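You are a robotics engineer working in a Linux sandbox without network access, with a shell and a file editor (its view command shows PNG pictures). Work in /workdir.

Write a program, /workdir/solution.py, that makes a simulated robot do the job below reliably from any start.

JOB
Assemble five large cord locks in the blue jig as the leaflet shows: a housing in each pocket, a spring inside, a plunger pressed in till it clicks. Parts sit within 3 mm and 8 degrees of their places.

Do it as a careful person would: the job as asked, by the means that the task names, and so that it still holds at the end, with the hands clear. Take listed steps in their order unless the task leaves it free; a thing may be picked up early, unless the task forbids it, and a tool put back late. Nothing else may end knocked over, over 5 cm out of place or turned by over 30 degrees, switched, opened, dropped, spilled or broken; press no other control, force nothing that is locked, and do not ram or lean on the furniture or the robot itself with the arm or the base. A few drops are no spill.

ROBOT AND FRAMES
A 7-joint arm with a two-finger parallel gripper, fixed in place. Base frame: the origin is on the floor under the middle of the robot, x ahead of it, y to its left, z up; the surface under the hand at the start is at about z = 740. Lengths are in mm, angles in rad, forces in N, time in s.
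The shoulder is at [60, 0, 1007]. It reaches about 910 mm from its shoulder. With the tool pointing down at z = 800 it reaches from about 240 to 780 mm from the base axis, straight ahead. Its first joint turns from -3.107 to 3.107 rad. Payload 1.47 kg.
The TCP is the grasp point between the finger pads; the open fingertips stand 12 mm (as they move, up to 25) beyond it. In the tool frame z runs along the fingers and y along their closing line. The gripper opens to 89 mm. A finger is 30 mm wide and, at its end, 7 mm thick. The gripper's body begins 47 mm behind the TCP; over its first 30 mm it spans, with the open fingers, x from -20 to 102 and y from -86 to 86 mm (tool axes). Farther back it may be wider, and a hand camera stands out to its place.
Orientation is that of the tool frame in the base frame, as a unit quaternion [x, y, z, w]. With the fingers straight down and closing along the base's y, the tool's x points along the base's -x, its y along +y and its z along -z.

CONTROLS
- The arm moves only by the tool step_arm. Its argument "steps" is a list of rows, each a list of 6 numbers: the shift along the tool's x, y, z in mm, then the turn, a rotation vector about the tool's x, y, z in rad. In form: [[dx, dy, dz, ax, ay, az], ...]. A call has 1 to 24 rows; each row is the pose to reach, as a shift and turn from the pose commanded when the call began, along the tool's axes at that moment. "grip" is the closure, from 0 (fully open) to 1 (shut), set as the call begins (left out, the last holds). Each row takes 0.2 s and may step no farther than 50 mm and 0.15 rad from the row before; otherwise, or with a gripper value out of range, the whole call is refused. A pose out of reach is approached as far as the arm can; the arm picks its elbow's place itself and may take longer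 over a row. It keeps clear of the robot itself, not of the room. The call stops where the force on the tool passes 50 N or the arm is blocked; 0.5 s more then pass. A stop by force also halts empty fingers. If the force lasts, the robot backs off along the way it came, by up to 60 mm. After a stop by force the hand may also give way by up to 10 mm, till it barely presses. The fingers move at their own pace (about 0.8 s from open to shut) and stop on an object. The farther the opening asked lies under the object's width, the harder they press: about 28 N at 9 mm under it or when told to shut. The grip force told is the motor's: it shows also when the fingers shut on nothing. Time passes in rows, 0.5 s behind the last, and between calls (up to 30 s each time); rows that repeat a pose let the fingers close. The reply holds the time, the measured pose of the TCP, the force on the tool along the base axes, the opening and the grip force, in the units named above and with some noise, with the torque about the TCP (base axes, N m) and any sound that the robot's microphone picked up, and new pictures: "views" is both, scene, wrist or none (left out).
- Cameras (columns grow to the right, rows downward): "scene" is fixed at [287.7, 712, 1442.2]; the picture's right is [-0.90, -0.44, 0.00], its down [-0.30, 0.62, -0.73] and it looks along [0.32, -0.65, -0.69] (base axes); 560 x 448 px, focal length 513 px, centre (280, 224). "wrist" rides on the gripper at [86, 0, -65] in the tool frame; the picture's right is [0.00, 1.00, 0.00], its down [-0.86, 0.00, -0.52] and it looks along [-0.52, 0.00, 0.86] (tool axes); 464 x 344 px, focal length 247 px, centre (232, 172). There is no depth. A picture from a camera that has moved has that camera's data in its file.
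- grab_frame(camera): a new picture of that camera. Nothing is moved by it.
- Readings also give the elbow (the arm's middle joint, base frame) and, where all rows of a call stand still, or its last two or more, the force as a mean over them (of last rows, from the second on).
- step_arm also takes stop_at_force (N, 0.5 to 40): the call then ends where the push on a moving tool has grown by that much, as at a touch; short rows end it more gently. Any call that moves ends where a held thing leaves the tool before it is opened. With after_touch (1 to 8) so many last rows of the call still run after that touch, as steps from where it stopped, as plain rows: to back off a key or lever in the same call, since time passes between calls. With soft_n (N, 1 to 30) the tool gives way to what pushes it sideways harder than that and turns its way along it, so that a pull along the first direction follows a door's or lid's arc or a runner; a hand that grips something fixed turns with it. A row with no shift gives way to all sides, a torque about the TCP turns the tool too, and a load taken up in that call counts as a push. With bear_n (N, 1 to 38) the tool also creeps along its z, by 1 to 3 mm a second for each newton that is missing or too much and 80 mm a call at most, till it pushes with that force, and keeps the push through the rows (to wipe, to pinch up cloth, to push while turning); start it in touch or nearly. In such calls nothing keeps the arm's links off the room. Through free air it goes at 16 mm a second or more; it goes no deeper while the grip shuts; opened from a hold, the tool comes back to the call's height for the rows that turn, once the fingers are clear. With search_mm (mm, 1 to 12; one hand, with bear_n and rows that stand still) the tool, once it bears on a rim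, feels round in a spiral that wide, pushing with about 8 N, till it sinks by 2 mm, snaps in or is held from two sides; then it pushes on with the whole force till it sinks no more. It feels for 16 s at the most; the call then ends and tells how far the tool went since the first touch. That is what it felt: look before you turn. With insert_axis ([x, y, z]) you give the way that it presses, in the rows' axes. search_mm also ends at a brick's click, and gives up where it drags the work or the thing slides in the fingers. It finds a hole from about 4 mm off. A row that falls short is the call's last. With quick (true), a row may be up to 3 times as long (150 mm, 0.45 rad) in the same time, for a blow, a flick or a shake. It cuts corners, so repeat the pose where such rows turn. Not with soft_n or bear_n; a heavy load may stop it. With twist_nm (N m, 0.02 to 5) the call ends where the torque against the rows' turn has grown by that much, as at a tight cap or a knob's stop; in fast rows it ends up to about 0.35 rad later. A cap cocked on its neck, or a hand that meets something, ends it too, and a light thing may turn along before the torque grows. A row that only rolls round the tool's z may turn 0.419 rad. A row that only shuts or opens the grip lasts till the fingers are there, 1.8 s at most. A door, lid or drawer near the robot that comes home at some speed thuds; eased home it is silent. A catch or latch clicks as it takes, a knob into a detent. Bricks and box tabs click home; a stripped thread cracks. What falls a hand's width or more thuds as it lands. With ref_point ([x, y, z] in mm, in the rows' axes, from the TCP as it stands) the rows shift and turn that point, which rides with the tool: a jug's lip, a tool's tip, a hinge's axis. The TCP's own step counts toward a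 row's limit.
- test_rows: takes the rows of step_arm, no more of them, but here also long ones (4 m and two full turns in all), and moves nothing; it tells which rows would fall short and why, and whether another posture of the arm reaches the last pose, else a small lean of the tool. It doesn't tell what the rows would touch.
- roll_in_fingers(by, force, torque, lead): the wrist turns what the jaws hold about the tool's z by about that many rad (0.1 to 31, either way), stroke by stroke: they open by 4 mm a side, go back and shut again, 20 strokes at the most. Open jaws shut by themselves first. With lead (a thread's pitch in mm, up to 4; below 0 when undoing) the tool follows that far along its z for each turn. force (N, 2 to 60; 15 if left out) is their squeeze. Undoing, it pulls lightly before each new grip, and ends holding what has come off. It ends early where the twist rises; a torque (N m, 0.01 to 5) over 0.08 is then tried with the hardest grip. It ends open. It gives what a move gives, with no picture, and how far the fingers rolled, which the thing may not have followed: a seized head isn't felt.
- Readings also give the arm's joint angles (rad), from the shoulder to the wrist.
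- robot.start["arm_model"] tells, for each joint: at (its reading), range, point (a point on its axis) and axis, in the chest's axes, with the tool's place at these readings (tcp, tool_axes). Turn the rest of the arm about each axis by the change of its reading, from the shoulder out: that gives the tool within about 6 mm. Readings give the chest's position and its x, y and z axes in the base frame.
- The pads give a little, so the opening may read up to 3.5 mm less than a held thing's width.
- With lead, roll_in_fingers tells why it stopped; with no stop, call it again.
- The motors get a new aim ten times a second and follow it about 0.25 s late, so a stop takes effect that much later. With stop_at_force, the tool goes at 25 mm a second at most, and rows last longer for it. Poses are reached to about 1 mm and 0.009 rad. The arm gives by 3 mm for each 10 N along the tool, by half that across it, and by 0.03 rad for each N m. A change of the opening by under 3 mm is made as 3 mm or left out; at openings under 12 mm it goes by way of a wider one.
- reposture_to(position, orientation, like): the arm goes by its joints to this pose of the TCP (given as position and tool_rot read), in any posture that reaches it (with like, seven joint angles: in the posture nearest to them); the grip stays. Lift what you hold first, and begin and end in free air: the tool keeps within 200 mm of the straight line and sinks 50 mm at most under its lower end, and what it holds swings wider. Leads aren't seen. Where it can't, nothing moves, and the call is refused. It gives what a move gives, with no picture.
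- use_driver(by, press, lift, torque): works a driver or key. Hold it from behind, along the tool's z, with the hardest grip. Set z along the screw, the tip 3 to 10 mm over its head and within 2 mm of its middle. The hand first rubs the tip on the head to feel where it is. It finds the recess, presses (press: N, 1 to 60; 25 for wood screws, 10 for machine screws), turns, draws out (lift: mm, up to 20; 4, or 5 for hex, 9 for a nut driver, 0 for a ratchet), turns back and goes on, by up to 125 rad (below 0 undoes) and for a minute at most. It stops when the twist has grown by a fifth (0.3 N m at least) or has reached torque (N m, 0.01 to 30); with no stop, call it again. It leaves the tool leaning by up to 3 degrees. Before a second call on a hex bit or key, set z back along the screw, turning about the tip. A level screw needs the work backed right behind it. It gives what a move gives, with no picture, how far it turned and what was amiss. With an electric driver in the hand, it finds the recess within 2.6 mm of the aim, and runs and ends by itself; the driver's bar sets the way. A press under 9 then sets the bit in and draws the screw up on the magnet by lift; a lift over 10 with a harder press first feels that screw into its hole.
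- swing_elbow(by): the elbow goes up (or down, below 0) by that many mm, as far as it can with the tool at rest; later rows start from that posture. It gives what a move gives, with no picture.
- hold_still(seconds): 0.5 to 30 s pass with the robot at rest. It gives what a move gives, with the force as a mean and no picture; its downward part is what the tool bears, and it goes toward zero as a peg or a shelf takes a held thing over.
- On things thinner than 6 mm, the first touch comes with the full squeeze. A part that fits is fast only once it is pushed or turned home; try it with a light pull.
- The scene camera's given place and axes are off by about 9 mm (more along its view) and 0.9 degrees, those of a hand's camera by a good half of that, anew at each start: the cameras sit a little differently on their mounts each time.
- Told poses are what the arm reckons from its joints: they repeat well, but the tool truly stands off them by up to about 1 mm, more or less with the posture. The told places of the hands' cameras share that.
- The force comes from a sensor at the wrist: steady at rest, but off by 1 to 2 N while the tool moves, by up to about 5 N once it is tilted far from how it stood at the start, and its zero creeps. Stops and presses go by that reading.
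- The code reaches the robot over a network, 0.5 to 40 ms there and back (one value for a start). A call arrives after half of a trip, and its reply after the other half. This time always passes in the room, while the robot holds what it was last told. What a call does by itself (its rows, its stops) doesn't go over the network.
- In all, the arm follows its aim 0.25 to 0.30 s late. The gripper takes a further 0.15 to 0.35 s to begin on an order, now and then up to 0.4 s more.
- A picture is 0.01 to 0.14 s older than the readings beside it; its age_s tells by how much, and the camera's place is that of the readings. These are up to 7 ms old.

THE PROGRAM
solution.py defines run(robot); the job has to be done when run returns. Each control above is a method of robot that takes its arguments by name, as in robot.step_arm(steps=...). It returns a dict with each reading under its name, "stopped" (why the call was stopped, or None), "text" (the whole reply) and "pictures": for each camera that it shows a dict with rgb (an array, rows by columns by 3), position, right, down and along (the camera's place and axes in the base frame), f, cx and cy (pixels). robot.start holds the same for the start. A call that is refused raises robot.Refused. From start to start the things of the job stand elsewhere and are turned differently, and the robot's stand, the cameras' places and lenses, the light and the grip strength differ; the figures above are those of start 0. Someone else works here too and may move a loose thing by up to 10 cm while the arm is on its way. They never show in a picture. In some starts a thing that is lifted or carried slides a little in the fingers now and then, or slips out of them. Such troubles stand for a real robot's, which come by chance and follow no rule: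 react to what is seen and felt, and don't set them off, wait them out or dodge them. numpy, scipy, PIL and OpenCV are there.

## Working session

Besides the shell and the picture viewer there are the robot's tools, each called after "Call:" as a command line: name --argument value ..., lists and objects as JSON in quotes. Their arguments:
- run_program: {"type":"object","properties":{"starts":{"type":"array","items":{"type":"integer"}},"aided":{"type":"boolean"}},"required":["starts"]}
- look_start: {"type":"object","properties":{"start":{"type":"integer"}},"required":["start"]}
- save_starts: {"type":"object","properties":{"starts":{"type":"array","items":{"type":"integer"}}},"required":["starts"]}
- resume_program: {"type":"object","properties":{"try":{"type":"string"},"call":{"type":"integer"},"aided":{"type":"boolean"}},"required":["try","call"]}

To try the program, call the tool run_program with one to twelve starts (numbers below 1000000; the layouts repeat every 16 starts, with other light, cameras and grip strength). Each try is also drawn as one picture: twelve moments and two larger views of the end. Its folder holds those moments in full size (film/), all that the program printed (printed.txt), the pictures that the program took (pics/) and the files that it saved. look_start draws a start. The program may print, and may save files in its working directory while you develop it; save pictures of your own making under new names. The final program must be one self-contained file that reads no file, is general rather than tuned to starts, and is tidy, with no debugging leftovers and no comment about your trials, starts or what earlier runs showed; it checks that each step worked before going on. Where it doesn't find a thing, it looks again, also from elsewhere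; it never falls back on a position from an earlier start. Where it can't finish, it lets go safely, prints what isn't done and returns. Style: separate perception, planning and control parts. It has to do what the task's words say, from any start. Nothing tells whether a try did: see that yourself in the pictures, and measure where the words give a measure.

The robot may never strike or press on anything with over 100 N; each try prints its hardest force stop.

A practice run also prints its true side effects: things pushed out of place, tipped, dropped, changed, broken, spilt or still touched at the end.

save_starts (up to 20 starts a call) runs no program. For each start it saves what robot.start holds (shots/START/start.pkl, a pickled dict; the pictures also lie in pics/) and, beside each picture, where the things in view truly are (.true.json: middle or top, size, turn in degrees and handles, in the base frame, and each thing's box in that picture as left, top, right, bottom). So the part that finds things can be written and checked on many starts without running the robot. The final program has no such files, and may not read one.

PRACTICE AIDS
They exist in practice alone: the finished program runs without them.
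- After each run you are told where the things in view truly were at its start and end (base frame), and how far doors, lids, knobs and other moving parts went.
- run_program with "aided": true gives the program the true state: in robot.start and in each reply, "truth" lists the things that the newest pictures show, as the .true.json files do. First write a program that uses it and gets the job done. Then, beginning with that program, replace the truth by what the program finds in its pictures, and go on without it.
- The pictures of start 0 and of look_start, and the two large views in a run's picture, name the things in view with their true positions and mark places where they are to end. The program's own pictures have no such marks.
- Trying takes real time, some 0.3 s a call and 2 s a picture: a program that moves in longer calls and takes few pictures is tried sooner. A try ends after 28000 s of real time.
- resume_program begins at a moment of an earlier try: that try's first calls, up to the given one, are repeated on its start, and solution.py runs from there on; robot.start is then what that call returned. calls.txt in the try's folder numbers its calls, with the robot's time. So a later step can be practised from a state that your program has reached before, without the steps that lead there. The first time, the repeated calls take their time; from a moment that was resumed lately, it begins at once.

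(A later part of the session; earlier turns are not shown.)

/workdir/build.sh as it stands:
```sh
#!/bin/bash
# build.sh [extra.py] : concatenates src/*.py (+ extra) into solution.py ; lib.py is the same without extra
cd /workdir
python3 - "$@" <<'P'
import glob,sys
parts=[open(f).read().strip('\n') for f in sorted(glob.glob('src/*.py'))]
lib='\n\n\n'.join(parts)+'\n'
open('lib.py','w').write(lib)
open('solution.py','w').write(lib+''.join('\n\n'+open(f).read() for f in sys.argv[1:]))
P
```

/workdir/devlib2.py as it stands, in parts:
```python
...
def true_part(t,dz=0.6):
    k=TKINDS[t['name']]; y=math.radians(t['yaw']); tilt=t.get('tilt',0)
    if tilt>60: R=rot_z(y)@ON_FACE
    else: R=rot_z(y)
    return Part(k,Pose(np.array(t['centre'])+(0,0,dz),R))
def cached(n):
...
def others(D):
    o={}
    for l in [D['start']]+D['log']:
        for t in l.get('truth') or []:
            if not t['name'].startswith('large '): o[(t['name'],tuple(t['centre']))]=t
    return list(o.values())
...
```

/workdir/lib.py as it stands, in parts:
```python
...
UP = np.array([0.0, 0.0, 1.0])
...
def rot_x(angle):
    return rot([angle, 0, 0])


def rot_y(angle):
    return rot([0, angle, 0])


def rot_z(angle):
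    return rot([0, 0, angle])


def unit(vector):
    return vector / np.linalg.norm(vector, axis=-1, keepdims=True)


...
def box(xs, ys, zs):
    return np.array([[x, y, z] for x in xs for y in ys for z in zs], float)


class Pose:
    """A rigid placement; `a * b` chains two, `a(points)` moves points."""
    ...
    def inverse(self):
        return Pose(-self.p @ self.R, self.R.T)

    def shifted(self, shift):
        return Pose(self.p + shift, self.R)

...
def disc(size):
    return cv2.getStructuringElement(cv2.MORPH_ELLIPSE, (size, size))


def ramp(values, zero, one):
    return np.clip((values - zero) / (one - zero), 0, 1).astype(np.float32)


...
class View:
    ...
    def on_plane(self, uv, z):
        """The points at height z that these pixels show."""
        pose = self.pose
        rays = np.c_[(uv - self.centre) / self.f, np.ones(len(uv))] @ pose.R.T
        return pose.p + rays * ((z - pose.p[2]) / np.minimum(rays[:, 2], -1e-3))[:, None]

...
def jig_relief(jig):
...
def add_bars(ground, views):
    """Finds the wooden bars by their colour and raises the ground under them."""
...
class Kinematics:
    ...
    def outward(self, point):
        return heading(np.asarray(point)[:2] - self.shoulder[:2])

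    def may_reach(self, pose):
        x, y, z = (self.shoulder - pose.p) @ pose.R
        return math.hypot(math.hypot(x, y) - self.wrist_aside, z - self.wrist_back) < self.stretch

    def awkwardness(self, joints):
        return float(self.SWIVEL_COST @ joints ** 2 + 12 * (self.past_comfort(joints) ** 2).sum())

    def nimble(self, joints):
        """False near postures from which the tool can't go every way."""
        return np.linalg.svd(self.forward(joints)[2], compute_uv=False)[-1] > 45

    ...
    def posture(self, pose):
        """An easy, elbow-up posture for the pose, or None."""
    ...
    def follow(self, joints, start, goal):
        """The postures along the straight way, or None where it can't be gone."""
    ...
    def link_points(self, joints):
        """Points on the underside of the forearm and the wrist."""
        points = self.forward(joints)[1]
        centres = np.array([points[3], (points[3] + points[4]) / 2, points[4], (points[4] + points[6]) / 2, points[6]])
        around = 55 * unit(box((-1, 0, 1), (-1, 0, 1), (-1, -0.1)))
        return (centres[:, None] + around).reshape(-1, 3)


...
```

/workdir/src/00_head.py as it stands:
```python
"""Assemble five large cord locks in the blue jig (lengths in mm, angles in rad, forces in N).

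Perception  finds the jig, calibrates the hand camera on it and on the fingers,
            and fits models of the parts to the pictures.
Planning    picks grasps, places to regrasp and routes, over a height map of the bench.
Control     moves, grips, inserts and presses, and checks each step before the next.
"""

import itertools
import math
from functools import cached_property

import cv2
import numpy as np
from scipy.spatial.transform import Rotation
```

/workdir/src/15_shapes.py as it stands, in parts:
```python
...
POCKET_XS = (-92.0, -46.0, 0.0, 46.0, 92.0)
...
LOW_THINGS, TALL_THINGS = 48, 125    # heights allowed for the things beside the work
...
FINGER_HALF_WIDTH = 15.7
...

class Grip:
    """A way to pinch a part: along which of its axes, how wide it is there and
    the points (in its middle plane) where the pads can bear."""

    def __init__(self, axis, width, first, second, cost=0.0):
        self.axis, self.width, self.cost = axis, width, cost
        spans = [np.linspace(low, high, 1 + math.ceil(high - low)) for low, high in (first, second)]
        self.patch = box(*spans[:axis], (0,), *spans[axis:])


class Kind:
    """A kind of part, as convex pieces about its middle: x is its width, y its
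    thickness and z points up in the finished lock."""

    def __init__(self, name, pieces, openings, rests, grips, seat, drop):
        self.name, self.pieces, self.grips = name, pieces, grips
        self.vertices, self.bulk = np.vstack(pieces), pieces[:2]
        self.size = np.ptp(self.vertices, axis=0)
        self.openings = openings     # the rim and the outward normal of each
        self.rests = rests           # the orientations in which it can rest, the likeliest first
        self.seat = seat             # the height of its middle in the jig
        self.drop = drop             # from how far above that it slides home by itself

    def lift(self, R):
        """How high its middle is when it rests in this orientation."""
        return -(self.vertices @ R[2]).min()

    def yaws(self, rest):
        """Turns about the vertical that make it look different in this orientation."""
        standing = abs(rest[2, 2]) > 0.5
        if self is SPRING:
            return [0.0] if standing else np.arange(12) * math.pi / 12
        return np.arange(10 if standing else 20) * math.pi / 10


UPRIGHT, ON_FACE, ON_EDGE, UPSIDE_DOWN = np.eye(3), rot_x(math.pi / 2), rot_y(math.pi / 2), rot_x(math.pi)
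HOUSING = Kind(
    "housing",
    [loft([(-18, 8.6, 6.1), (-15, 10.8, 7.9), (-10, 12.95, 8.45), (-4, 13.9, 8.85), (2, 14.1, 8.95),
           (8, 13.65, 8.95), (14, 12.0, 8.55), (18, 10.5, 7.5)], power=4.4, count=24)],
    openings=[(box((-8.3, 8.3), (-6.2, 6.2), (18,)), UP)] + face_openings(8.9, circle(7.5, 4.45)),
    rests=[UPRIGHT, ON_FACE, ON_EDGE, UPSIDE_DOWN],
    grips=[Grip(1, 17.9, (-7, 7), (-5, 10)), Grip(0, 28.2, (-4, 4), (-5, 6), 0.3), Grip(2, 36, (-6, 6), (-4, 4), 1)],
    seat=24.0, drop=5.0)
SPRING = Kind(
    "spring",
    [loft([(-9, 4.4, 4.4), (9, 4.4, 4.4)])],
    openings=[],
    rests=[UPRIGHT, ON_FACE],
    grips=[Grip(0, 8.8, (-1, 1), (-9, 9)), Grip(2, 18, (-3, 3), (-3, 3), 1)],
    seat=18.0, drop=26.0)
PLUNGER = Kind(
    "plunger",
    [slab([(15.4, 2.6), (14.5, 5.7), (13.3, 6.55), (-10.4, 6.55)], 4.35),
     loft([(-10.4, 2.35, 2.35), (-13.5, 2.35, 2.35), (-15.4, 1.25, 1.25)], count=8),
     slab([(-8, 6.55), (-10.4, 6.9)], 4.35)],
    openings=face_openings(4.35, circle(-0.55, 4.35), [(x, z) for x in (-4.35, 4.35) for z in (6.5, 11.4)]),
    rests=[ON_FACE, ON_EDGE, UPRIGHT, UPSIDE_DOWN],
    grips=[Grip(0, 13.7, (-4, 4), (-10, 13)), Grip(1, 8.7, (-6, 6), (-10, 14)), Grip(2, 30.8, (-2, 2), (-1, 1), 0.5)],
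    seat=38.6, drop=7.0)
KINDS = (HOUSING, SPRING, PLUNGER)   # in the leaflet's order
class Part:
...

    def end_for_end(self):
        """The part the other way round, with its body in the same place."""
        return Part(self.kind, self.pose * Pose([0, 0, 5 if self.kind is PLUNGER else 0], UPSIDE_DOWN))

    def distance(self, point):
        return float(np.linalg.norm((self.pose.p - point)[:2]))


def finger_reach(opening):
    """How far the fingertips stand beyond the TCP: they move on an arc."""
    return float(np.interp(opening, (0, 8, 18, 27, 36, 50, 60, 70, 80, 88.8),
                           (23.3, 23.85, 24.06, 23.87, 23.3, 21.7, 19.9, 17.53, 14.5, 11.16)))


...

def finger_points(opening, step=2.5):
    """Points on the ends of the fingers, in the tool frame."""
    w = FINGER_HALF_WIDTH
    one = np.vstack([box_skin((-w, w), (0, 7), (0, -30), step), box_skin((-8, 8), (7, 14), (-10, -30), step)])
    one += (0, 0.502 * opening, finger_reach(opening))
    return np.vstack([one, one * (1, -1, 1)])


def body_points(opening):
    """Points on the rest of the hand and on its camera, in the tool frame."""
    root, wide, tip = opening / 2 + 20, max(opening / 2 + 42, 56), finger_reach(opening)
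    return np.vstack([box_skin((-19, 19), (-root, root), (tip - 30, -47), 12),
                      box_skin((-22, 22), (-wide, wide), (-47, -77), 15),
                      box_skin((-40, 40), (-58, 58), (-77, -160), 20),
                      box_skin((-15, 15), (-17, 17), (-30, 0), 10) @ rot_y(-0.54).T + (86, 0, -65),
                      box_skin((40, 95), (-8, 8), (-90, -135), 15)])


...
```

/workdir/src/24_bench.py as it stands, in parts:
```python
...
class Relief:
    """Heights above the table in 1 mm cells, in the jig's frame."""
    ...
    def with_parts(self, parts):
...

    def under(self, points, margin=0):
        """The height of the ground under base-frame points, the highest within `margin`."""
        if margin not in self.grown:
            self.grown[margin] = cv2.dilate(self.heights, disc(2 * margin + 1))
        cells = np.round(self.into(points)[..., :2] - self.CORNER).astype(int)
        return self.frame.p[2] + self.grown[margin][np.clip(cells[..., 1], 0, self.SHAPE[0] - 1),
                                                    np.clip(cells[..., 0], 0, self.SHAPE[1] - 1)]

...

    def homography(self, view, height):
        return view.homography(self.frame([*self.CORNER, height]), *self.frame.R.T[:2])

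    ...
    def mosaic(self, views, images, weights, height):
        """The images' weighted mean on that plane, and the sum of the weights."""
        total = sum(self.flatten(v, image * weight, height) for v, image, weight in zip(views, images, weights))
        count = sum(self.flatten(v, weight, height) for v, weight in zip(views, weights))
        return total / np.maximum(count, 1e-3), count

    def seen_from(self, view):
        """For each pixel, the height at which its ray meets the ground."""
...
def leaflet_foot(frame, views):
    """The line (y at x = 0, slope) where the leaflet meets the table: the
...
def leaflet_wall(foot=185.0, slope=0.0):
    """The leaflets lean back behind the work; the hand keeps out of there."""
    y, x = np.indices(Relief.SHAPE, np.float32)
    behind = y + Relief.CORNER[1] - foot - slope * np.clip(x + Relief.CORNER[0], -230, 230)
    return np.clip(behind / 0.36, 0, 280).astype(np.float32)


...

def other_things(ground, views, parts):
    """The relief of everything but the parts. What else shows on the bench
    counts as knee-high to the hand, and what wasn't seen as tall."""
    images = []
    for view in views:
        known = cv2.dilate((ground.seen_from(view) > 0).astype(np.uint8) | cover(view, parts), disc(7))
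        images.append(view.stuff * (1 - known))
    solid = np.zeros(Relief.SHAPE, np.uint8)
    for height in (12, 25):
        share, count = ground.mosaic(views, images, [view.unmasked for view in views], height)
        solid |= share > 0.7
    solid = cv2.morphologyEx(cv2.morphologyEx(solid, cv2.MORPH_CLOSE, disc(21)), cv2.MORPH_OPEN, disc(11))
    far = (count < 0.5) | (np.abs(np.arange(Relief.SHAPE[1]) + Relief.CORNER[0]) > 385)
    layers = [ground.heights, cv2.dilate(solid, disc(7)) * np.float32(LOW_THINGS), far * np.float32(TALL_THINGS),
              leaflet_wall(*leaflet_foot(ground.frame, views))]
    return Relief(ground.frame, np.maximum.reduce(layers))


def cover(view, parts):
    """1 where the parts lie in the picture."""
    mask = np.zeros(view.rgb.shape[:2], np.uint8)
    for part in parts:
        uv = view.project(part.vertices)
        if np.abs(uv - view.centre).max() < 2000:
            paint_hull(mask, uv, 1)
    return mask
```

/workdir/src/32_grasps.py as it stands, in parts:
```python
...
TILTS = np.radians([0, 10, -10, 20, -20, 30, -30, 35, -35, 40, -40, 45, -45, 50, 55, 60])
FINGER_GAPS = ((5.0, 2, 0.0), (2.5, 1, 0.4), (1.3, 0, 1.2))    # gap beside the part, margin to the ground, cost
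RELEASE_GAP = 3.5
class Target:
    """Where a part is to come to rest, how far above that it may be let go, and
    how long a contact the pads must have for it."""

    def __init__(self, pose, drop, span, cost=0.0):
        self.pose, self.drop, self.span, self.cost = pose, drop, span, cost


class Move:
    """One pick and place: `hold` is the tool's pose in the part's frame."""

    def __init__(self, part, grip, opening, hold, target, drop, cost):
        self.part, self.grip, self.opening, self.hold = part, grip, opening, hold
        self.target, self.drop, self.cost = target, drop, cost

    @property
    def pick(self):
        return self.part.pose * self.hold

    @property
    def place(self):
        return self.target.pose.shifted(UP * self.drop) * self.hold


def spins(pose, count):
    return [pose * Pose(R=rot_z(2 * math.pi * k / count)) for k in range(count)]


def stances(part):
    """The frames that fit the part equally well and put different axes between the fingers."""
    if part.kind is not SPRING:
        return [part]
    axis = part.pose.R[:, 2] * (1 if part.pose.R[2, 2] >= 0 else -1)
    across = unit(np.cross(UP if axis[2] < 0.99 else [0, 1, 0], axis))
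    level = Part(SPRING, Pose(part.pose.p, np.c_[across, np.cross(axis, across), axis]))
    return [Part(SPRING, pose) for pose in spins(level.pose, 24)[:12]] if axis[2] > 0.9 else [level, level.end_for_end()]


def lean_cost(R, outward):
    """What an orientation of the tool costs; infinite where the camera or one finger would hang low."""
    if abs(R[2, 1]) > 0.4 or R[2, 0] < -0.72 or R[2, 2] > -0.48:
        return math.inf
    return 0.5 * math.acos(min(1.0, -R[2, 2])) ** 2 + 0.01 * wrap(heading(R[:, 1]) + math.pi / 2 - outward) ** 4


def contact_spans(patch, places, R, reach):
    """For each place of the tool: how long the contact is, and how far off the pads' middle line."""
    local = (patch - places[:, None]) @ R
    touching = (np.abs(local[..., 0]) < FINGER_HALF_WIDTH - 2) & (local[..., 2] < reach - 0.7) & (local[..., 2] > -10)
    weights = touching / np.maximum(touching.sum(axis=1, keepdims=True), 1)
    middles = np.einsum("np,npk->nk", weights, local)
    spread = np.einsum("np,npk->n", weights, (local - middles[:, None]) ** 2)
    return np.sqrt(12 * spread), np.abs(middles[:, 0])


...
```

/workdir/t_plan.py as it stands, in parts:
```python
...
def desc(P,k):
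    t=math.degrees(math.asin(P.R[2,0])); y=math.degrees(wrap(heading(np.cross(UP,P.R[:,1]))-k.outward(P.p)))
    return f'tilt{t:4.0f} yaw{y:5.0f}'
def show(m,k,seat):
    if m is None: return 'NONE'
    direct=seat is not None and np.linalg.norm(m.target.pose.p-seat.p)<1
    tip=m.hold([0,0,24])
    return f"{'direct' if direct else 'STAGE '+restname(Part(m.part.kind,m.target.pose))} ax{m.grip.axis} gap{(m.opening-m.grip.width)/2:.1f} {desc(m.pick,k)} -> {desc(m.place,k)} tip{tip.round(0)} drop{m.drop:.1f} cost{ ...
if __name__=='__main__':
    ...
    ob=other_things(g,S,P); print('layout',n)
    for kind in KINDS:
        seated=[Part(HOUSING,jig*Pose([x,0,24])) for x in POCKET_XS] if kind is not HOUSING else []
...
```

View /workdir/v/a.png

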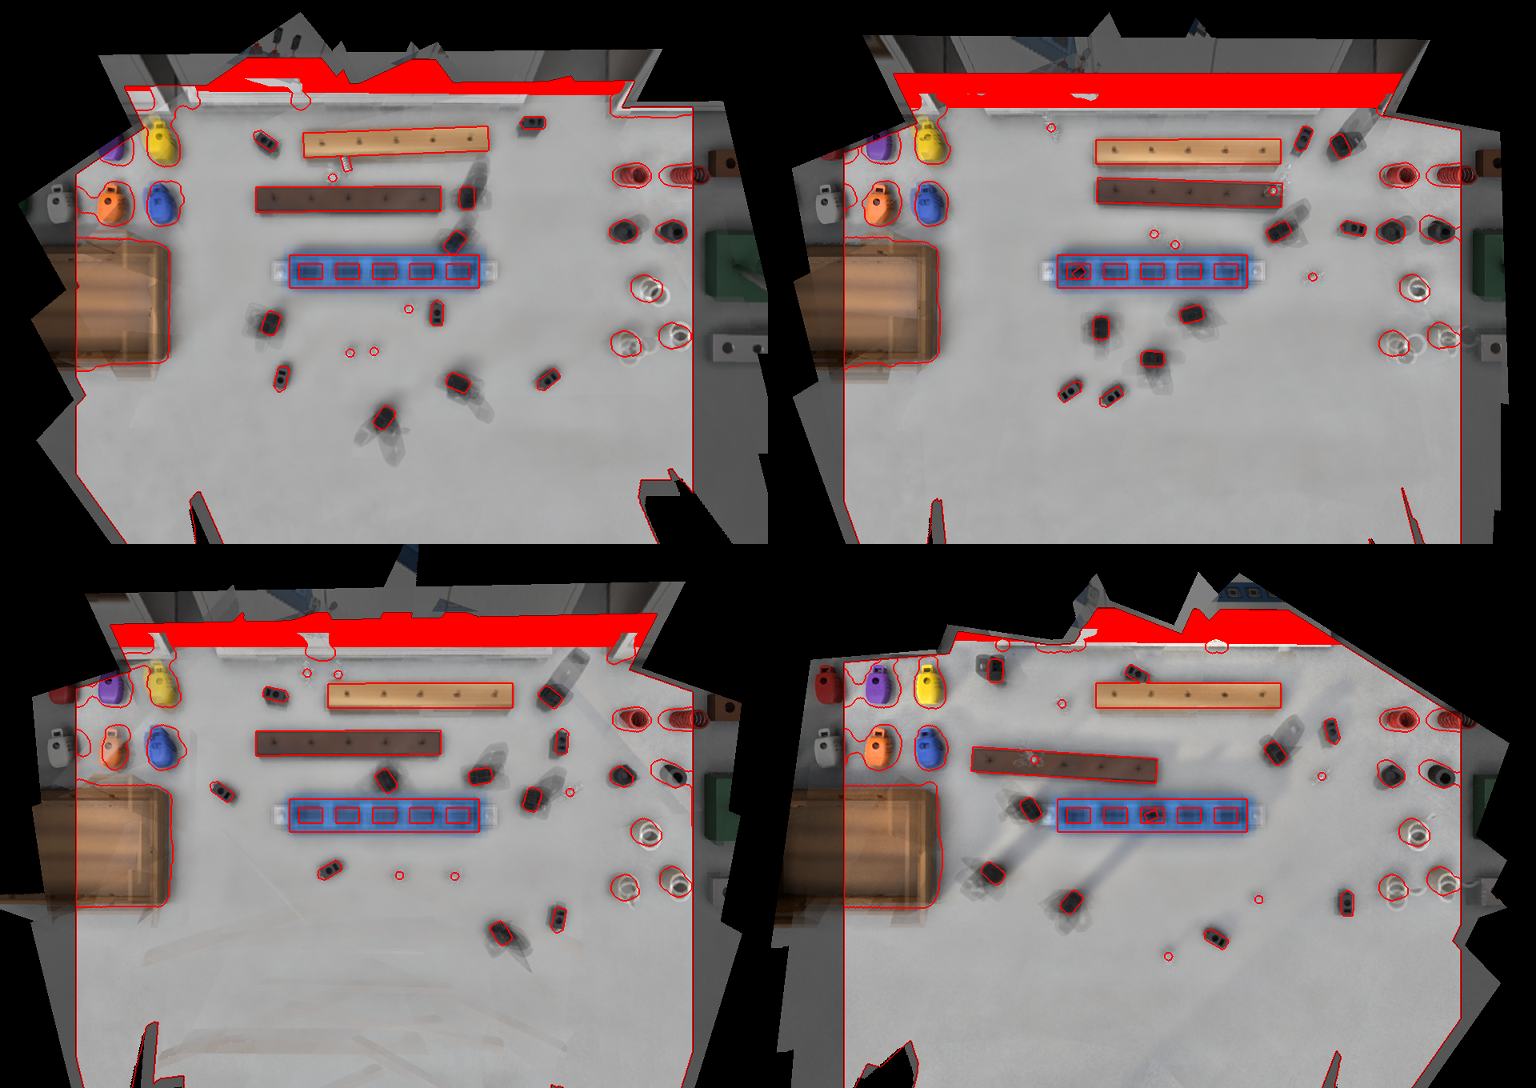

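```bash
cd /workdir && python3 - <<'E'
s=open('src/24_bench.py').read()
a=s.index('    def under(self'); b=s.index('    def homography(self, view, height)')
s=s[:a]+'''    def lookup(self, x, y, margin):
        """The height at these coordinates of the frame, the highest within `margin`."""
        if margin not in self.grown:
            self.grown[margin] = cv2.dilate(self.heights, disc(2 * margin + 1))
        columns = np.clip(x + np.float32(0.5 - self.CORNER[0]), 0, self.SHAPE[1] - 1).astype(np.int32)
        rows = np.clip(y + np.float32(0.5 - self.CORNER[1]), 0, self.SHAPE[0] - 1).astype(np.int32)
        return self.grown[margin].take(rows * self.SHAPE[1] + columns)

    def under(self, points, margin=0):
        """The z of the ground under points of the base frame."""
        local = self.into(points)
        return self.frame.p[2] + self.lookup(local[..., 0], local[..., 1], margin)

    def headroom(self, points, margin=0):
        return float((points[:, 2] - self.under(points, margin)).min())

    def headrooms(self, places, offsets, margin=0):
        """The headroom of one set of points at each of many places."""
        x, y, z = (place[:, None] + offset for place, offset in
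                   zip(self.into(places).T.astype(np.float32), (offsets @ self.frame.R).T.astype(np.float32)))
        return (z - self.lookup(x, y, margin)).min(axis=1)

'''+s[b:]
a=s.index('def other_things'); b=s.index('def cover(')
s=s[:a]+'''def other_things(ground, views, parts):
    """The relief of everything but the parts. Whatever else shows on the bench
    is given a generous height, and what wasn't seen counts as tall."""
    images = []
    foot, slope = leaflet_foot(ground.frame, views)
    for view in views:
        known = (ground.seen_from(view) > 0).astype(np.uint8) | cover(view, parts)
        pixels = np.indices(known.shape)[::-1].reshape(2, -1).T
        x, y, _ = ground.into(view.on_plane(pixels, ground.frame.p[2])).T.reshape(3, *known.shape)
        paper = (np.abs(x) < 230) & (y > foot + slope * x - 3)
        images.append(view.stuff * (1 - cv2.dilate(known | paper, disc(7))))
    solid = np.zeros(Relief.SHAPE, np.uint8)
    for height in (12, 25):
        share, count = ground.mosaic(views, images, [view.unmasked for view in views], height)
        solid |= share > 0.7
    solid = cv2.morphologyEx(cv2.morphologyEx(solid, cv2.MORPH_CLOSE, disc(21)), cv2.MORPH_OPEN, disc(11))
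    far = (count < 0.5) | (np.abs(np.arange(Relief.SHAPE[1]) + Relief.CORNER[0]) > 385)
    layers = [ground.heights, cv2.dilate(solid, disc(7)) * np.float32(LOW_THINGS), far * np.float32(TALL_THINGS),
              leaflet_wall(foot, slope)]
    return Relief(ground.frame, np.maximum.reduce(layers))


'''+s[b:]
open('src/24_bench.py','w').write(s)

s=open('src/15_shapes.py').read()
s=s.replace('def finger_points(','@lru_cache(maxsize=64)\ndef finger_points(').replace('def body_points(','@lru_cache(maxsize=64)\ndef body_points(')
open('src/15_shapes.py','w').write(s)
s=open('src/00_head.py').read()
s=s.replace('import cached_property','import cached_property, lru_cache')
open('src/00_head.py','w').write(s)

s=open('src/32_grasps.py').read()
a=s.index('def contact_spans')
s=s[:a]+'''def contact_quality(patch, places, R, reach):
    """For each place of the tool: how long the contact with the pads is, and what it costs."""
    local = (patch - places[:, None]) @ R
    touching = (np.abs(local[..., 0]) < FINGER_HALF_WIDTH - 2) & (local[..., 2] < reach - 0.7) & (local[..., 2] > -10)
    weights = touching / np.maximum(touching.sum(axis=1, keepdims=True), 1)
    middles = np.einsum("np,npk->nk", weights, local)
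    spans = np.sqrt(12 * np.einsum("np,npk->n", weights, (local - middles[:, None]) ** 2))
    return spans, 2 * ramp(spans, 8, 0) ** 2 + 0.15 * ramp(touching.mean(axis=1), 0.7, 0) + 0.01 * np.abs(middles[:, 0])


class Approach:
    """A part, a grip and an orientation of the tool, with the places at which that clears the ground."""

    ALONG = np.arange(-24, 24.1, 2)

    def __init__(self, planner, part, grip, R):
        self.planner, self.part, self.grip, self.R = planner, part, grip, R
        self.near = Pose(part.pose.p - 22 * R[:, 2] + 8 * UP, R)
        self.cost = grip.cost + lean_cost(R, planner.kinematics.outward(part.pose.p))

    @cached_property
    def placings(self):
        """Rows of x, y, z, opening, length of contact and cost."""
        R, grip, reach = self.R, self.grip, finger_reach(self.grip.width)
        if not self.planner.kinematics.may_reach(self.near) or self.planner.is_barred(self.near):
            return np.zeros((0, 6))
        level = unit(np.cross(R[:, 1], UP))
        upward, rows = np.cross(level, R[:, 1]), []
        for gap, margin, gap_cost in FINGER_GAPS:
            openings = grip.width, grip.width + 2 * gap
            lowest = self.part.pose.p - reach * R[:, 2] + self.ALONG[:, None] * level
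            for _ in range(1 if upward[2] > 0.999 else 3):
                lowest -= self.planner.room(lowest, R, openings, margin)[:, None] * upward
            rises = np.tile(np.arange(0.0, 26), len(lowest))
            places = np.repeat(lowest, 26, axis=0) + rises[:, None] * upward
            within = (places + reach * R[:, 2] - self.part.pose.p) @ upward < 28
            spans, costs = contact_quality(self.part.pose(grip.patch), places[within], R, reach)
            costs += gap_cost + 0.03 * ramp(rises[within], 3, 0)
            rows.append(np.c_[places[within], np.full(len(spans), openings[1]), spans, costs][spans > 1])
        return np.vstack(rows)

    def move_to(self, target):
        """The best move to that target, or None."""
        carry = target.pose * self.part.pose.inverse()
        rows = self.placings[self.placings[:, 4] > target.span]
        if not len(rows) or not self.planner.kinematics.may_reach((carry * self.near).shifted(UP * target.drop)):
            return None
        for cheapest in np.array_split(rows[rows[:, 5].argsort()], 1 + len(rows) // 300):
            room = self.planner.room(carry(cheapest[:, :3]), carry.R @ self.R, (self.grip.width + 2 * RELEASE_GAP,), 1)
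            drops = np.maximum(0, -room)
            costs = cheapest[:, 5] + 0.015 * (drops - drops.min()) \\
                + np.where(drops > target.drop, math.inf, 0.4 * ramp(target.drop - drops, 1.5, 0))
            k = costs.argmin()
            if costs[k] < math.inf:
                hold = self.part.pose.inverse() * Pose(cheapest[k, :3], self.R)
                return Move(self.part, self.grip, cheapest[k, 3], hold, target, drops[k], costs[k])
        return None


class GraspPlanner:
    """Finds the cheapest way to take a part to one of some targets in one grasp."""

    def __init__(self, kinematics, relief, barred=()):
        self.kinematics, self.relief = kinematics, relief
        self.barred = barred         # poses of the tool at which a grasp has failed
        self.postures = {}

    def is_barred(self, pose):
        return any(np.abs(pose.gap(other) / (30, 30, 30, 0.3, 0.3, 0.3)).max() < 1 for other in self.barred)

    def posture_cost(self, pose):
        key = tuple(np.round(np.r_[pose.p / 8, pose.R.ravel() * 100]))
        if key not in self.postures:
            arm, cost = self.kinematics, math.inf
            joints = arm.posture(pose)
            if joints is not None and arm.nimble(joints) and self.relief.headroom(arm.link_points(joints), 8) > 10 \\
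                    and arm.follow(joints, pose, pose.shifted(40 * UP)):
                cost = 0.3 * arm.awkwardness(joints)
            self.postures[key] = cost
        return self.postures[key]

    def room(self, places, R, openings, margin):
        """How far the hand could sink from each place, with the fingers at any of these openings."""
        fingers = np.vstack([finger_points(opening, 3.0) for opening in openings]) @ R.T
        body = body_points(max(openings)) @ R.T
        fingers, body = (points[points[:, 2] < fingers[:, 2].min() + top] for points, top in ((fingers, 45), (body, 130)))
        return np.minimum(self.relief.headrooms(places, fingers, margin) - 1, self.relief.headrooms(places, body, 6) - 5)

    def approaches(self, part):
        found = []
        for stance, grip, side in itertools.product(stances(part), part.kind.grips, (1, -1)):
            closing = side * stance.pose.R[:, grip.axis]
            if abs(closing[2]) < 0.4:
                down = unit(closing * closing[2] - UP)
                upright = np.c_[np.cross(closing, down), closing, down]
                found += [Approach(self, stance, grip, upright @ rot_y(tilt)) for tilt in TILTS]
        return found

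    def best_move(self, approaches, targets):
        options = [(approach.cost + target.cost + lean_cost(target.pose.R @ approach.part.pose.R.T @ approach.R,
                                                            self.kinematics.outward(target.pose.p)), approach, target)
                   for approach in approaches for target in targets]
        best, least, patience = None, math.inf, 60
        for cost, approach, target in sorted(options, key=lambda option: option[0]):
            if cost >= least - 0.2 or patience == 0:
                break
            move = approach.move_to(target)
            if move is not None and cost + move.cost < least:
                move.cost += cost + self.posture_cost(move.pick)
                if move.cost < least and move.cost + self.posture_cost(move.place) < least:
                    move.cost += self.posture_cost(move.place)
                    best, least = move, move.cost
            patience -= move is not None and best is not None
        return best


def seat_targets(kind, seat):
    """A spring goes in best with the fingers closing across the housing, where it has the least room."""
    if kind is SPRING:
        return [Target(pose, kind.drop, 5.0, cost) for pose, cost in zip(spins(seat, 4), (0.2, 0, 0.2, 0))]
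    return [Target(pose, kind.drop, 5.0) for pose in spins(seat, 2)]


def free_spots(relief, shoulder, count=2):
    """Places on the bare table in front of the jig, in easy reach and with room all round."""
    room = cv2.distanceTransform((relief.heights < 0.5).astype(np.uint8), cv2.DIST_L2, 5)
    local = box(np.arange(-200, 201, 10), np.arange(-220, -59, 10), (0,))
    cells, places = (local[:, :2] - Relief.CORNER).astype(int), relief.frame(local)
    merit = np.minimum(room[cells[:, 1], cells[:, 0]], 70) - 0.03 * np.abs(local[:, 0]) \\
        - 0.2 * np.abs(np.linalg.norm((places - shoulder)[:, :2], axis=1) - 450)
    spots = []
    for _ in range(count):
        spots.append(places[merit.argmax()])
        merit[np.linalg.norm(places - spots[-1], axis=1) < 70] = -math.inf
    return spots


def table_rests(kind):
    """The orientations in which a part may be set down, with their costs. From the
    last one a plunger, which can't stand, tips over on its face."""
    if kind is PLUNGER:
        return [(ON_FACE, 0.0), (ON_EDGE, 0.6), (rot_x(0.8), 0.6)]
    return [(UPRIGHT, 0.0), (ON_FACE, 0.3)] + [(ON_EDGE, 0.6)] * (kind is HOUSING)


def plan_move(planner, part, seat=None):
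    """A move that takes the part to its seat, or else to a place on the table
    from which it can be taken there; without a seat, to any free place."""
    kind, approaches = part.kind, planner.approaches(part)
    if not any(len(approach.placings) for approach in approaches):
        return None
    targets = [] if seat is None else seat_targets(kind, seat)
    best = planner.best_move(approaches, targets)
    if best is not None and best.cost < (0.7 if part.pose.R[2, 2] ** 2 > 0.5 else 1.25):
        return best
    for spot, (rest, cost) in itertools.product(free_spots(planner.relief, planner.kinematics.shoulder), table_rests(kind)):
        stops = []
        for turn in np.arange(8 if abs(rest[2, 2]) < 0.9 else 2) * math.pi / 4:
            pose = Pose(spot + UP * kind.lift(rest), rot_z(planner.kinematics.outward(spot) + turn) @ rest)
            onward = planner.best_move(planner.approaches(Part(kind, pose)), targets) if targets else None
            total = cost + (0 if seat is None else 2.5 if onward is None else onward.cost)
            stops += [Target(same, 1.5, 1.0, total) for same in spins(pose, 4 if kind is SPRING else 2)]
        move = planner.best_move(approaches, stops)
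        if move is not None:
            return move if best is None or move.cost < best.cost else best
    return best
'''
s=s.replace('''    level = Part(SPRING, Pose(part.pose.p, np.c_[across, np.cross(axis, across), axis]))
    return [Part(SPRING, pose) for pose in spins(level.pose, 24)[:12]] if axis[2] > 0.9 else [level, level.end_for_end()]
''','''    level = Pose(part.pose.p, np.c_[across, np.cross(axis, across), axis])
    if axis[2] > 0.9:
        return [Part(SPRING, pose) for pose in spins(level, 24)[:12]]
    rolled = [Part(SPRING, level * Pose(R=rot_z(angle))) for angle in (0, 0.25, -0.25)]
    return rolled + [stance.end_for_end() for stance in rolled]
''')
s=s.replace("return 0.5 * math.acos(min(1.0, -R[2, 2])) ** 2 + 0.01 *","return 0.5 * math.acos(min(1.0, -R[2, 2])) ** 2 + abs(R[2, 1]) + 0.01 *")
open('src/32_grasps.py','w').write(s)
s=open('t_plan.py').read()
a=s.index("    for kind in KINDS:")
s=s[:a]+'''    inv=jig.inverse(); injig=lambda p: np.abs(inv(p.pose.p)[:2]/(115,15)).max()<1
    seated=[]
    def step(cands,seat):
        for p in cands:
            t0=time.time(); m=plan_move(GraspPlanner(k,ob.with_parts([q for q in P if q is not p]+seated)),p,seat)
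            print(' ',p.kind.name[0],inv(p.pose.p).round().astype(int),f'r{p.distance(k.shoulder):.0f}',show(m,k,seat),f'{time.time()-t0:.0f}s',flush=True)
            if m is not None:
                P.remove(p)
                if seat is None or np.linalg.norm(m.target.pose.p-seat.p)>1: P.insert(0,Part(p.kind,m.target.pose)); return 'staged'
                seated.append(Part(p.kind,seat)); return 'done'
    for p in [p for p in P if injig(p)]: step([p],None)
    for kind in KINDS:
        for x in POCKET_XS:
            for _ in range(4):
                if step([p for p in P if p.kind is kind],jig*Pose([x,0,kind.seat]))!='staged': break
'''
open('t_plan.py','w').write(s)
E
./build.sh; export OMP_NUM_THREADS=1 OPENBLAS_NUM_THREADS=1; (timeout 570 python3 t_plan.py 0 1 2 3 4 5 6 7 > v/o1.txt 2>&1 &  timeout 570 python3 t_plan.py 8 9 10 11 12 13 14 15 > v/o2.txt 2>&1; wait); head -20 v/o1.txt;  cat v/o1.txt v/o2.txt | tail -n +21 | grep -E 'layout|NONE|gap[12]|ax2|direct.*cost[1-9]\.[3-9]|cost[2-9]| [2-9][0-9]+s|Error|r[89][0-9][0-9]'
```

```text
layout 0
  h [ 109 -148   18] r438 direct ax1 gap5.0 tilt   0 yaw   43 -> tilt   0 yaw   65 tip[ 0.  0. -1.] drop0.0 cost0.04 0s
  h [-115 -156   18] r517 direct ax1 gap5.0 tilt   0 yaw  -78 -> tilt   0 yaw   69 tip[ 0.  0. -1.] drop0.0 cost0.09 0s
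  h [-129  -52   18] r612 direct ax1 gap5.0 tilt   0 yaw   70 -> tilt   0 yaw   73 tip[ 0.  0. -1.] drop0.0 cost0.08 0s
  h [153  63  18] r644 direct ax1 gap5.0 tilt   0 yaw   -4 -> tilt   0 yaw   77 tip[ 0.  0. -1.] drop0.0 cost0.05 0s
  h [ 190 -170   18] r410 direct ax1 gap5.0 tilt   0 yaw  -46 -> tilt   0 yaw   81 tip[ 0.  0. -1.] drop0.0 cost0.07 0s
  s [ 78 114   9] r701 direct ax0 gap5.0 tilt  10 yaw  -53 -> tilt  10 yaw   65 tip[-0. -4.  3.] drop24.4 cost0.29 1s
  s [-195   -2    9] r689 direct ax0 gap5.0 tilt   0 yaw   -3 -> tilt   0 yaw   69 tip[0. 0. 1.] drop24.0 cost0.14 0s
  s [-66 124   9] r746 direct ax0 gap5.0 tilt  10 yaw  -19 -> tilt  10 yaw   73 tip[ 0. -0.  2.] drop23.9 cost0.27 0s
  s [128 -89   9] r494 direct ax0 gap5.0 tilt   0 yaw   -6 -> tilt   0 yaw   77 tip[0. 0. 1.] drop24.0 cost0.15 0s
  s [199  72   9] r652 direct ax0 gap5.0 tilt   0 yaw    2 -> tilt   0 yaw   81 tip[0. 0. 1.] drop24.0 cost0.16 0s
  p [-203  -65    4] r642 STAGE on its face ax0 gap5.0 tilt  -0 yaw   88 -> tilt  -0 yaw    0 tip[ 0. -2.  2.] drop0.0 cost1.21 3s
  p [ -20 -180    4] r447 direct ax0 gap5.0 tilt -40 yaw    0 -> tilt  50 yaw  -26 tip[0. 7. 2.] drop2.7 cost1.10 1s
  p [233 -96   4] r487 STAGE on its face ax0 gap5.0 tilt   0 yaw   -2 -> tilt   0 yaw   90 tip[ 0. -2.  2.] drop0.0 cost1.26 3s
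  p [ -20 -180    4] r447 direct ax0 gap5.0 tilt -35 yaw  -88 -> tilt  55 yaw  -22 tip[-0.  6.  2.] drop3.6 cost1.14 0s
  p [52 50  4] r643 STAGE on its face ax0 gap5.0 tilt   0 yaw   63 -> tilt   0 yaw    0 tip[ 0. -1.  2.] drop0.0 cost1.06 3s
  p [ -20 -180    4] r447 direct ax0 gap5.0 tilt -40 yaw    0 -> tilt  50 yaw  -18 tip[0. 7. 2.] drop2.7 cost0.97 0s
  p [-32 -87   4] r537 direct ax0 gap5.0 tilt -35 yaw   91 -> tilt  55 yaw  -14 tip[0. 6. 2.] drop3.6 cost1.07 0s
  p [  32 -110    4] r493 STAGE on its face ax0 gap5.0 tilt   0 yaw  -19 -> tilt   0 yaw   90 tip[-0. -2.  2.] drop0.0 cost1.17 4s
  p [   0 -170    4] r448 direct ax0 gap5.0 tilt -40 yaw  -88 -> tilt  50 yaw   -9 tip[0. 7. 2.] drop2.7 cost1.06 0s
layout 1
  p [-109   41    4] r707 STAGE on its face ax2 gap5.0 tilt  10 yaw   -3 -> tilt  10 yaw  -45 tip[-8. -1.  0.] drop0.0 cost1.80 3s
layout 2
layout 3
layout 4
  s [-48 135   4] r767 STAGE on its face ax0 gap5.0 tilt  45 yaw   -6 -> tilt  45 yaw   -0 tip[0. 8. 4.] drop0.0 cost4.32 7s
  s [ -10 -200    4] r450 STAGE upright ax0 gap5.0 tilt  60 yaw   -0 -> tilt -30 yaw    0 tip[ -0. -10.  -0.] drop0.0 cost2.06 1s
  p [185 186   4] r767 STAGE on its face ax2 gap5.0 tilt  35 yaw   -3 -> tilt  35 yaw    0 tip[10.  5.  0.] drop0.0 cost2.38 4s
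  p [-150  164    4] r835 direct ax0 gap5.0 tilt  45 yaw   29 -> tilt -45 yaw  166 tip[-0.  8.  2.] drop1.4 cost1.86 4s
layout 5
  p [23 41  4] r629 STAGE on its face ax0 gap2.5 tilt -10 yaw   56 -> tilt -10 yaw   43 tip[ 0. -1. 20.] drop0.0 cost1.73 4s
layout 6
  s [-38 112   4] r653 STAGE on its face ax0 gap5.0 tilt   0 yaw  -28 -> tilt   0 yaw    0 tip[  0.  -2. -12.] drop0.0 cost2.93 5s
  s [-10 -90   4] r449 STAGE upright ax0 gap5.0 tilt  60 yaw    0 -> tilt -30 yaw    0 tip[ -0. -10.  -0.] drop0.0 cost2.11 1s
  p [ 16 167   4] r700 STAGE on its face ax0 gap1.3 tilt  20 yaw  -68 -> tilt  20 yaw   88 tip[ 0.  2. 22.] drop0.0 cost2.85 3s
layout 7
layout 8
  s [-200  161    9] r832 STAGE upright ax0 gap5.0 tilt  35 yaw    3 -> tilt  35 yaw    0 tip[-0. -4.  1.] drop0.0 cost0.63 1s
layout 9
  h [235 157  18] r817 STAGE upright ax1 gap5.0 tilt  40 yaw   39 -> tilt  40 yaw    0 tip[ 4. -0.  2.] drop0.0 cost0.71 1s
  s [-126  180    9] r854 STAGE upright ax0 gap5.0 tilt  40 yaw    1 -> tilt  40 yaw    0 tip[ 0. -4.  2.] drop0.0 cost0.75 1s
  p [189 166   4] r819 STAGE on its face ax0 gap5.0 tilt  35 yaw  -16 -> tilt  35 yaw    0 tip[ 0.  7. 16.] drop0.0 cost1.56 3s
  p [251  54   4] r720 NONE 17s
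layout 10
layout 11
  p [-157  131    4] r797 STAGE on its face ax2 gap5.0 tilt  30 yaw  -18 -> tilt  30 yaw  -90 tip[-10.   4.   0.] drop0.0 cost2.26 3s
layout 12
layout 13
  p [-88  54   4] r608 STAGE on its face ax0 gap2.5 tilt  10 yaw  101 -> tilt  10 yaw    0 tip[ 0.  0. 10.] drop0.0 cost1.69 4s
layout 14
  p [-1  0 21] r556 STAGE on its edge ax1 gap5.0 tilt -30 yaw  -49 -> tilt  60 yaw   94 tip[-8. -0. 10.] drop0.0 cost2.11 2s
  p [-18 176   4] r722 STAGE on its face ax0 gap1.3 tilt  30 yaw   71 -> tilt  30 yaw  -44 tip[ 0.  6. 24.] drop0.0 cost3.31 3s
layout 15
  s [ 16 183   9] r815 direct ax0 gap5.0 tilt  30 yaw   11 -> tilt  30 yaw   83 tip[ -0. -12.   9.] drop24.1 cost0.65 0s
  p [103 103   4] r733 STAGE on its face ax2 gap5.0 tilt  10 yaw   -0 -> tilt  10 yaw  -45 tip[-4. -1. -0.] drop0.0 cost1.77 2s
  p [197  74   4] r714 STAGE on its face ax2 gap5.0 tilt  10 yaw   -4 -> tilt  10 yaw   45 tip[ 4. -1.  0.] drop0.0 cost1.75 3s
```

```bash
cd /workdir && python3 - <<'E'
s=open('src/15_shapes.py').read()
a=s.index('class Grip:'); b=s.index('class Kind:')
s=s[:a]+'''class Grip:
    """A way to pinch a part, in the part's frame: the closing line, the width
    along it and the patches of points on which the pads must bear. Only a
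    `square` grip, on two opposite faces, fixes how the part sits in the hand."""

    def __init__(self, axis, width, patches, cost=0.0, square=True):
        self.axis, self.width, self.patches, self.cost, self.square = axis, width, patches, cost, square
        self.middle = np.mean([patch.mean(axis=0) for patch in patches], axis=0)


def face_grip(axis, width, first, second, cost=0.0):
    """The grip along axis 0 or 1, on faces of these extents along the two other axes."""
    spans = [np.linspace(low, high, 1 + high - low) for low, high in (first, second)]
    return Grip(np.eye(3)[axis], width, [box(*spans[:axis], (0,), *spans[axis:])], cost)


'''+s[b:]
s=s.replace("grips=[Grip(1, 17.9, (-7, 7), (-5, 10)), Grip(0, 28.2, (-4, 4), (-5, 6), 0.3), Grip(2, 36, (-6, 6), (-4, 4), 1)],","grips=[face_grip(1, 17.9, (-7, 7), (-5, 10)), face_grip(0, 28.2, (-4, 4), (-5, 6), 0.3)],")
s=s.replace("grips=[Grip(0, 8.8, (-1, 1), (-9, 9)), Grip(2, 18, (-3, 3), (-3, 3), 1)],","grips=[face_grip(0, 8.8, (-1, 1), (-9, 9))],")
s=s.replace("grips=[Grip(0, 13.7, (-4, 4), (-10, 13)), Grip(1, 8.7, (-6, 6), (-10, 14)), Grip(2, 30.8, (-2, 2), (-1, 1), 0.5)],","grips=[face_grip(0, 13.7, (-4, 4), (-10, 13)), face_grip(1, 8.7, (-6, 6), (-10, 14))],")
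s=s.replace('''    def end_for_end(self):''','''    @property
    def lying(self):
        return abs(self.pose.R[2, 2]) < 0.7

    def end_for_end(self):''')
open('src/15_shapes.py','w').write(s)
s=open('src/32_grasps.py').read()
s=s.replace('''def lean_cost(''','''def skew_grips(part):
    """Grips on the ends or on opposite corners of a lying part: good enough to move it."""
    vertices, up, grips = part.kind.vertices, UP @ part.pose.R, []
    for angle in np.radians([0, 22, -22, 45, -45, 68, -68]) if part.lying else ():
        axis = unit(rot_z(angle) @ (part.pose.R[:, 2] * (1, 1, 0))) @ part.pose.R
        along = vertices @ axis
        ends = [vertices[side * along > (side * along).max() - 0.3].mean(axis=0) for side in (-1, 1)]
        patches = [end + (np.arange(-2, 3) - end @ up)[:, None] * up for end in ends]
        grips.append(Grip(axis, round(float(np.ptp(along)), 1), patches, 0.2, square=False))
    return grips


def lean_cost(''')
s=s.replace("lowest = self.part.pose.p - reach * R[:, 2] + self.ALONG[:, None] * level","lowest = self.part.pose(grip.middle) - reach * R[:, 2] + self.ALONG[:, None] * level")
s=s.replace('''            spans, costs = contact_quality(self.part.pose(grip.patch), places[within], R, reach)
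''','''            contacts = np.array([contact_quality(self.part.pose(patch), places[within], R, reach) for patch in grip.patches])
            spans, costs = contacts[:, 0].min(axis=0), contacts[:, 1].max(axis=0)
''')
s=s.replace('''        for stance, grip, side in itertools.product(stances(part), part.kind.grips, (1, -1)):
            closing = side * stance.pose.R[:, grip.axis]
''','''        pairs = list(itertools.product(stances(part), part.kind.grips)) + [(part, grip) for grip in skew_grips(part)]
        for (stance, grip), side in itertools.product(pairs, (1, -1)):
            closing = side * stance.pose.R @ grip.axis
''')
s=s.replace("for approach in approaches for target in targets]","for approach in approaches for target in targets if approach.grip.square or not target.exact]")
s=s.replace('''    """Where a part is to come to rest, how far above that it may be let go, and
    how long a contact the pads must have for it."""

    def __init__(self, pose, drop, span, cost=0.0):
        self.pose, self.drop, self.span, self.cost = pose, drop, span, cost
''','''    """Where a part is to come to rest and how far above that it may be let go.
    An `exact` target, a seat in the jig, needs a firm and square grip."""

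    def __init__(self, pose, drop, exact, cost=0.0):
        self.pose, self.drop, self.exact, self.cost = pose, drop, exact, cost
''')
s=s.replace("self.placings[:, 4] > target.span","self.placings[:, 4] > (5 if target.exact else 0)")
s=s.replace("Target(pose, kind.drop, 5.0, cost)","Target(pose, kind.drop, True, cost)").replace("Target(pose, kind.drop, 5.0)","Target(pose, kind.drop, True)").replace("Target(same, 1.5, 1.0, total)","Target(same, 1.5, False, total)")
s=s.replace("(0.7 if part.pose.R[2, 2] ** 2 > 0.5 else 1.25)","(1.25 if part.lying else 0.7)")
s=s.replace("[spans > 1])","[spans > (1 if grip.square else 3)])")
open('src/32_grasps.py','w').write(s)
s=open('t_plan.py').read()
s=s.replace("ax{m.grip.axis}","{'sq' if m.grip.square else 'SKEW'}{m.grip.width}")
open('t_plan.py','w').write(s)
E
./build.sh; export OMP_NUM_THREADS=1 OPENBLAS_NUM_THREADS=1; (timeout 570 python3 t_plan.py 1 4 5 6 > v/o1.txt 2>&1 &  timeout 570 python3 t_plan.py 9 11 14 15 > v/o2.txt 2>&1; wait); cat v/o1.txt v/o2.txt | grep -E 'layout|NONE|gap[12]|SKEW|direct.*cost[1-9]\.[3-9]|cost[2-9]| [2-9][0-9]+s|Error|line'
```

```text
layout 1
  p [-109   41    4] r707 STAGE on its face SKEW30.8 gap5.0 tilt  10 yaw   -3 -> tilt  10 yaw  -44 tip[-12.  -1.   0.] drop0.0 cost1.67 4s
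layout 4
  s [-48 135   4] r767 STAGE on its face sq8.8 gap5.0 tilt  45 yaw   -6 -> tilt  45 yaw   -0 tip[0. 8. 4.] drop0.0 cost4.32 11s
  s [ -10 -200    4] r450 STAGE upright sq8.8 gap5.0 tilt  60 yaw   -0 -> tilt -30 yaw    0 tip[ -0. -10.  -0.] drop0.0 cost2.06 2s
  p [185 186   4] r767 STAGE on its face SKEW30.8 gap5.0 tilt  35 yaw   -3 -> tilt  35 yaw    0 tip[12.  5.  0.] drop0.0 cost2.37 5s
  p [-150  164    4] r835 direct sq13.7 gap5.0 tilt  45 yaw   29 -> tilt -45 yaw  166 tip[-0.  8.  1.] drop1.9 cost1.87 5s
layout 5
  p [23 41  4] r629 STAGE on its face SKEW30.3 gap5.0 tilt   0 yaw  -10 -> tilt   0 yaw  -23 tip[ 2. -4. -0.] drop0.0 cost1.54 4s
layout 6
  s [-38 112   4] r653 STAGE on its face sq8.8 gap5.0 tilt   0 yaw  -28 -> tilt   0 yaw    0 tip[  0.  -2. -12.] drop0.0 cost2.93 11s
  s [-10 -90   4] r449 STAGE upright sq8.8 gap5.0 tilt  60 yaw    0 -> tilt -30 yaw    0 tip[ -0. -10.  -0.] drop0.0 cost2.11 2s
  p [ 16 167   4] r700 STAGE on its face sq13.7 gap2.5 tilt  30 yaw  -68 -> tilt  30 yaw   88 tip[ 0.  6. 26.] drop0.0 cost2.68 5s
layout 9
  p [251  54   4] r720 NONE 23s
layout 11
  p [-157  131    4] r797 STAGE on its face SKEW30.8 gap5.0 tilt  30 yaw  -18 -> tilt  30 yaw  -90 tip[-12.   4.  -0.] drop0.0 cost2.26 4s
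layout 14
  p [-1  0 21] r556 STAGE on its edge sq8.7 gap5.0 tilt -30 yaw  -49 -> tilt  60 yaw   94 tip[-8. -0. 10.] drop0.0 cost2.11 3s
  p [-18 176   4] r722 STAGE on its face sq13.7 gap1.3 tilt  30 yaw   71 -> tilt  30 yaw  -44 tip[ 0.  4. 26.] drop0.0 cost3.22 5s
layout 15
  p [103 103   4] r733 STAGE on its face SKEW30.8 gap5.0 tilt  10 yaw   -0 -> tilt  10 yaw  -44 tip[-12.  -1.   0.] drop0.0 cost1.67 4s
  p [197  74   4] r714 STAGE on its face SKEW30.8 gap5.0 tilt  10 yaw   -4 -> tilt  10 yaw   44 tip[12. -1.  0.] drop0.0 cost1.65 5s
```

```bash
cd /workdir && export OMP_NUM_THREADS=1 OPENBLAS_NUM_THREADS=1 && cat > t_dbg.py <<'E'
from t_plan import *
n=9
D,V,cam,k,jig=cached(n); g=jig_relief(jig); S=V['survey']+V['jig'][:7]; bars=add_bars(g,S)
P=[true_part(t,jig.p[2]-740-(0.6 if t.get('tilt',0)>60 and 'plunger' in t['name'] else 0)) for t in D['things']]
ob=other_things(g,S,P); inv=jig.inverse()
p=min(P,key=lambda p:p.distance(jig([251,54,0]))); print(p.pose.R[:,2]@jig.R)
G=GraspPlanner(k,ob)
for a in G.approaches(p):
    if a.cost<9 and len(a.placings):
        pose=Pose(a.placings[a.placings[:,5].argmin(),:3],a.R); j=k.posture(pose)
        print(a.grip.width,desc(pose,k),round(a.placings[:,5].min(),2),j if j is None else (j.round(1),k.nimble(j),round(ob.headroom(k.link_points(j),8)),bool(k.follow(j,pose,pose.shifted(40*UP)))))
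for o in others(D):
    q=inv(o['centre'])
    if q[0]>270: print(o['name'],q.round(),o['size'])
E
python3 t_dbg.py
```

```text
[ 0.97 -0.22  0.  ]
13.7 tilt   0 yaw   90 0.03 (array([-1. ,  1.3,  0. ,  0.6, -0. ,  1.2, -1.6]), np.False_, 96, False)
13.7 tilt   0 yaw  -90 0.03 (array([-1. ,  1.3, -0. ,  0.6,  0. ,  1.2,  1.6]), np.False_, 96, False)
26.5 tilt   0 yaw  -45 0.43 (array([-1. ,  1.2, -0. ,  0.7,  0. ,  1.2,  0.8]), np.False_, 95, True)
26.5 tilt   0 yaw  135 0.43 (array([-1. ,  1.2,  0. ,  0.7, -0. ,  1.2, -2.3]), np.False_, 95, True)
21.3 tilt   0 yaw   68 0.44 None
21.3 tilt   0 yaw -112 0.44 None
21.3 tilt   0 yaw  -68 0.42 (array([-1. ,  1.3, -0. ,  0.6,  0. ,  1.2,  1.2]), np.False_, 95, False)
21.3 tilt   0 yaw  112 0.42 (array([-1. ,  1.3,  0. ,  0.6, -0. ,  1.3, -2. ]), np.False_, 95, False)
press nest [299. -90.  12.] [26.0, 26.0, 26.0]
press nest [359. -80.  12.] [26.0, 26.0, 26.0]
press nest [325. -20.  12.] [26.0, 26.0, 26.0]
stop collar [299.  50.   9.] [24.0, 23.0, 20.0]
return spring [304. 120.  21.] [22.0, 22.0, 45.0]
```

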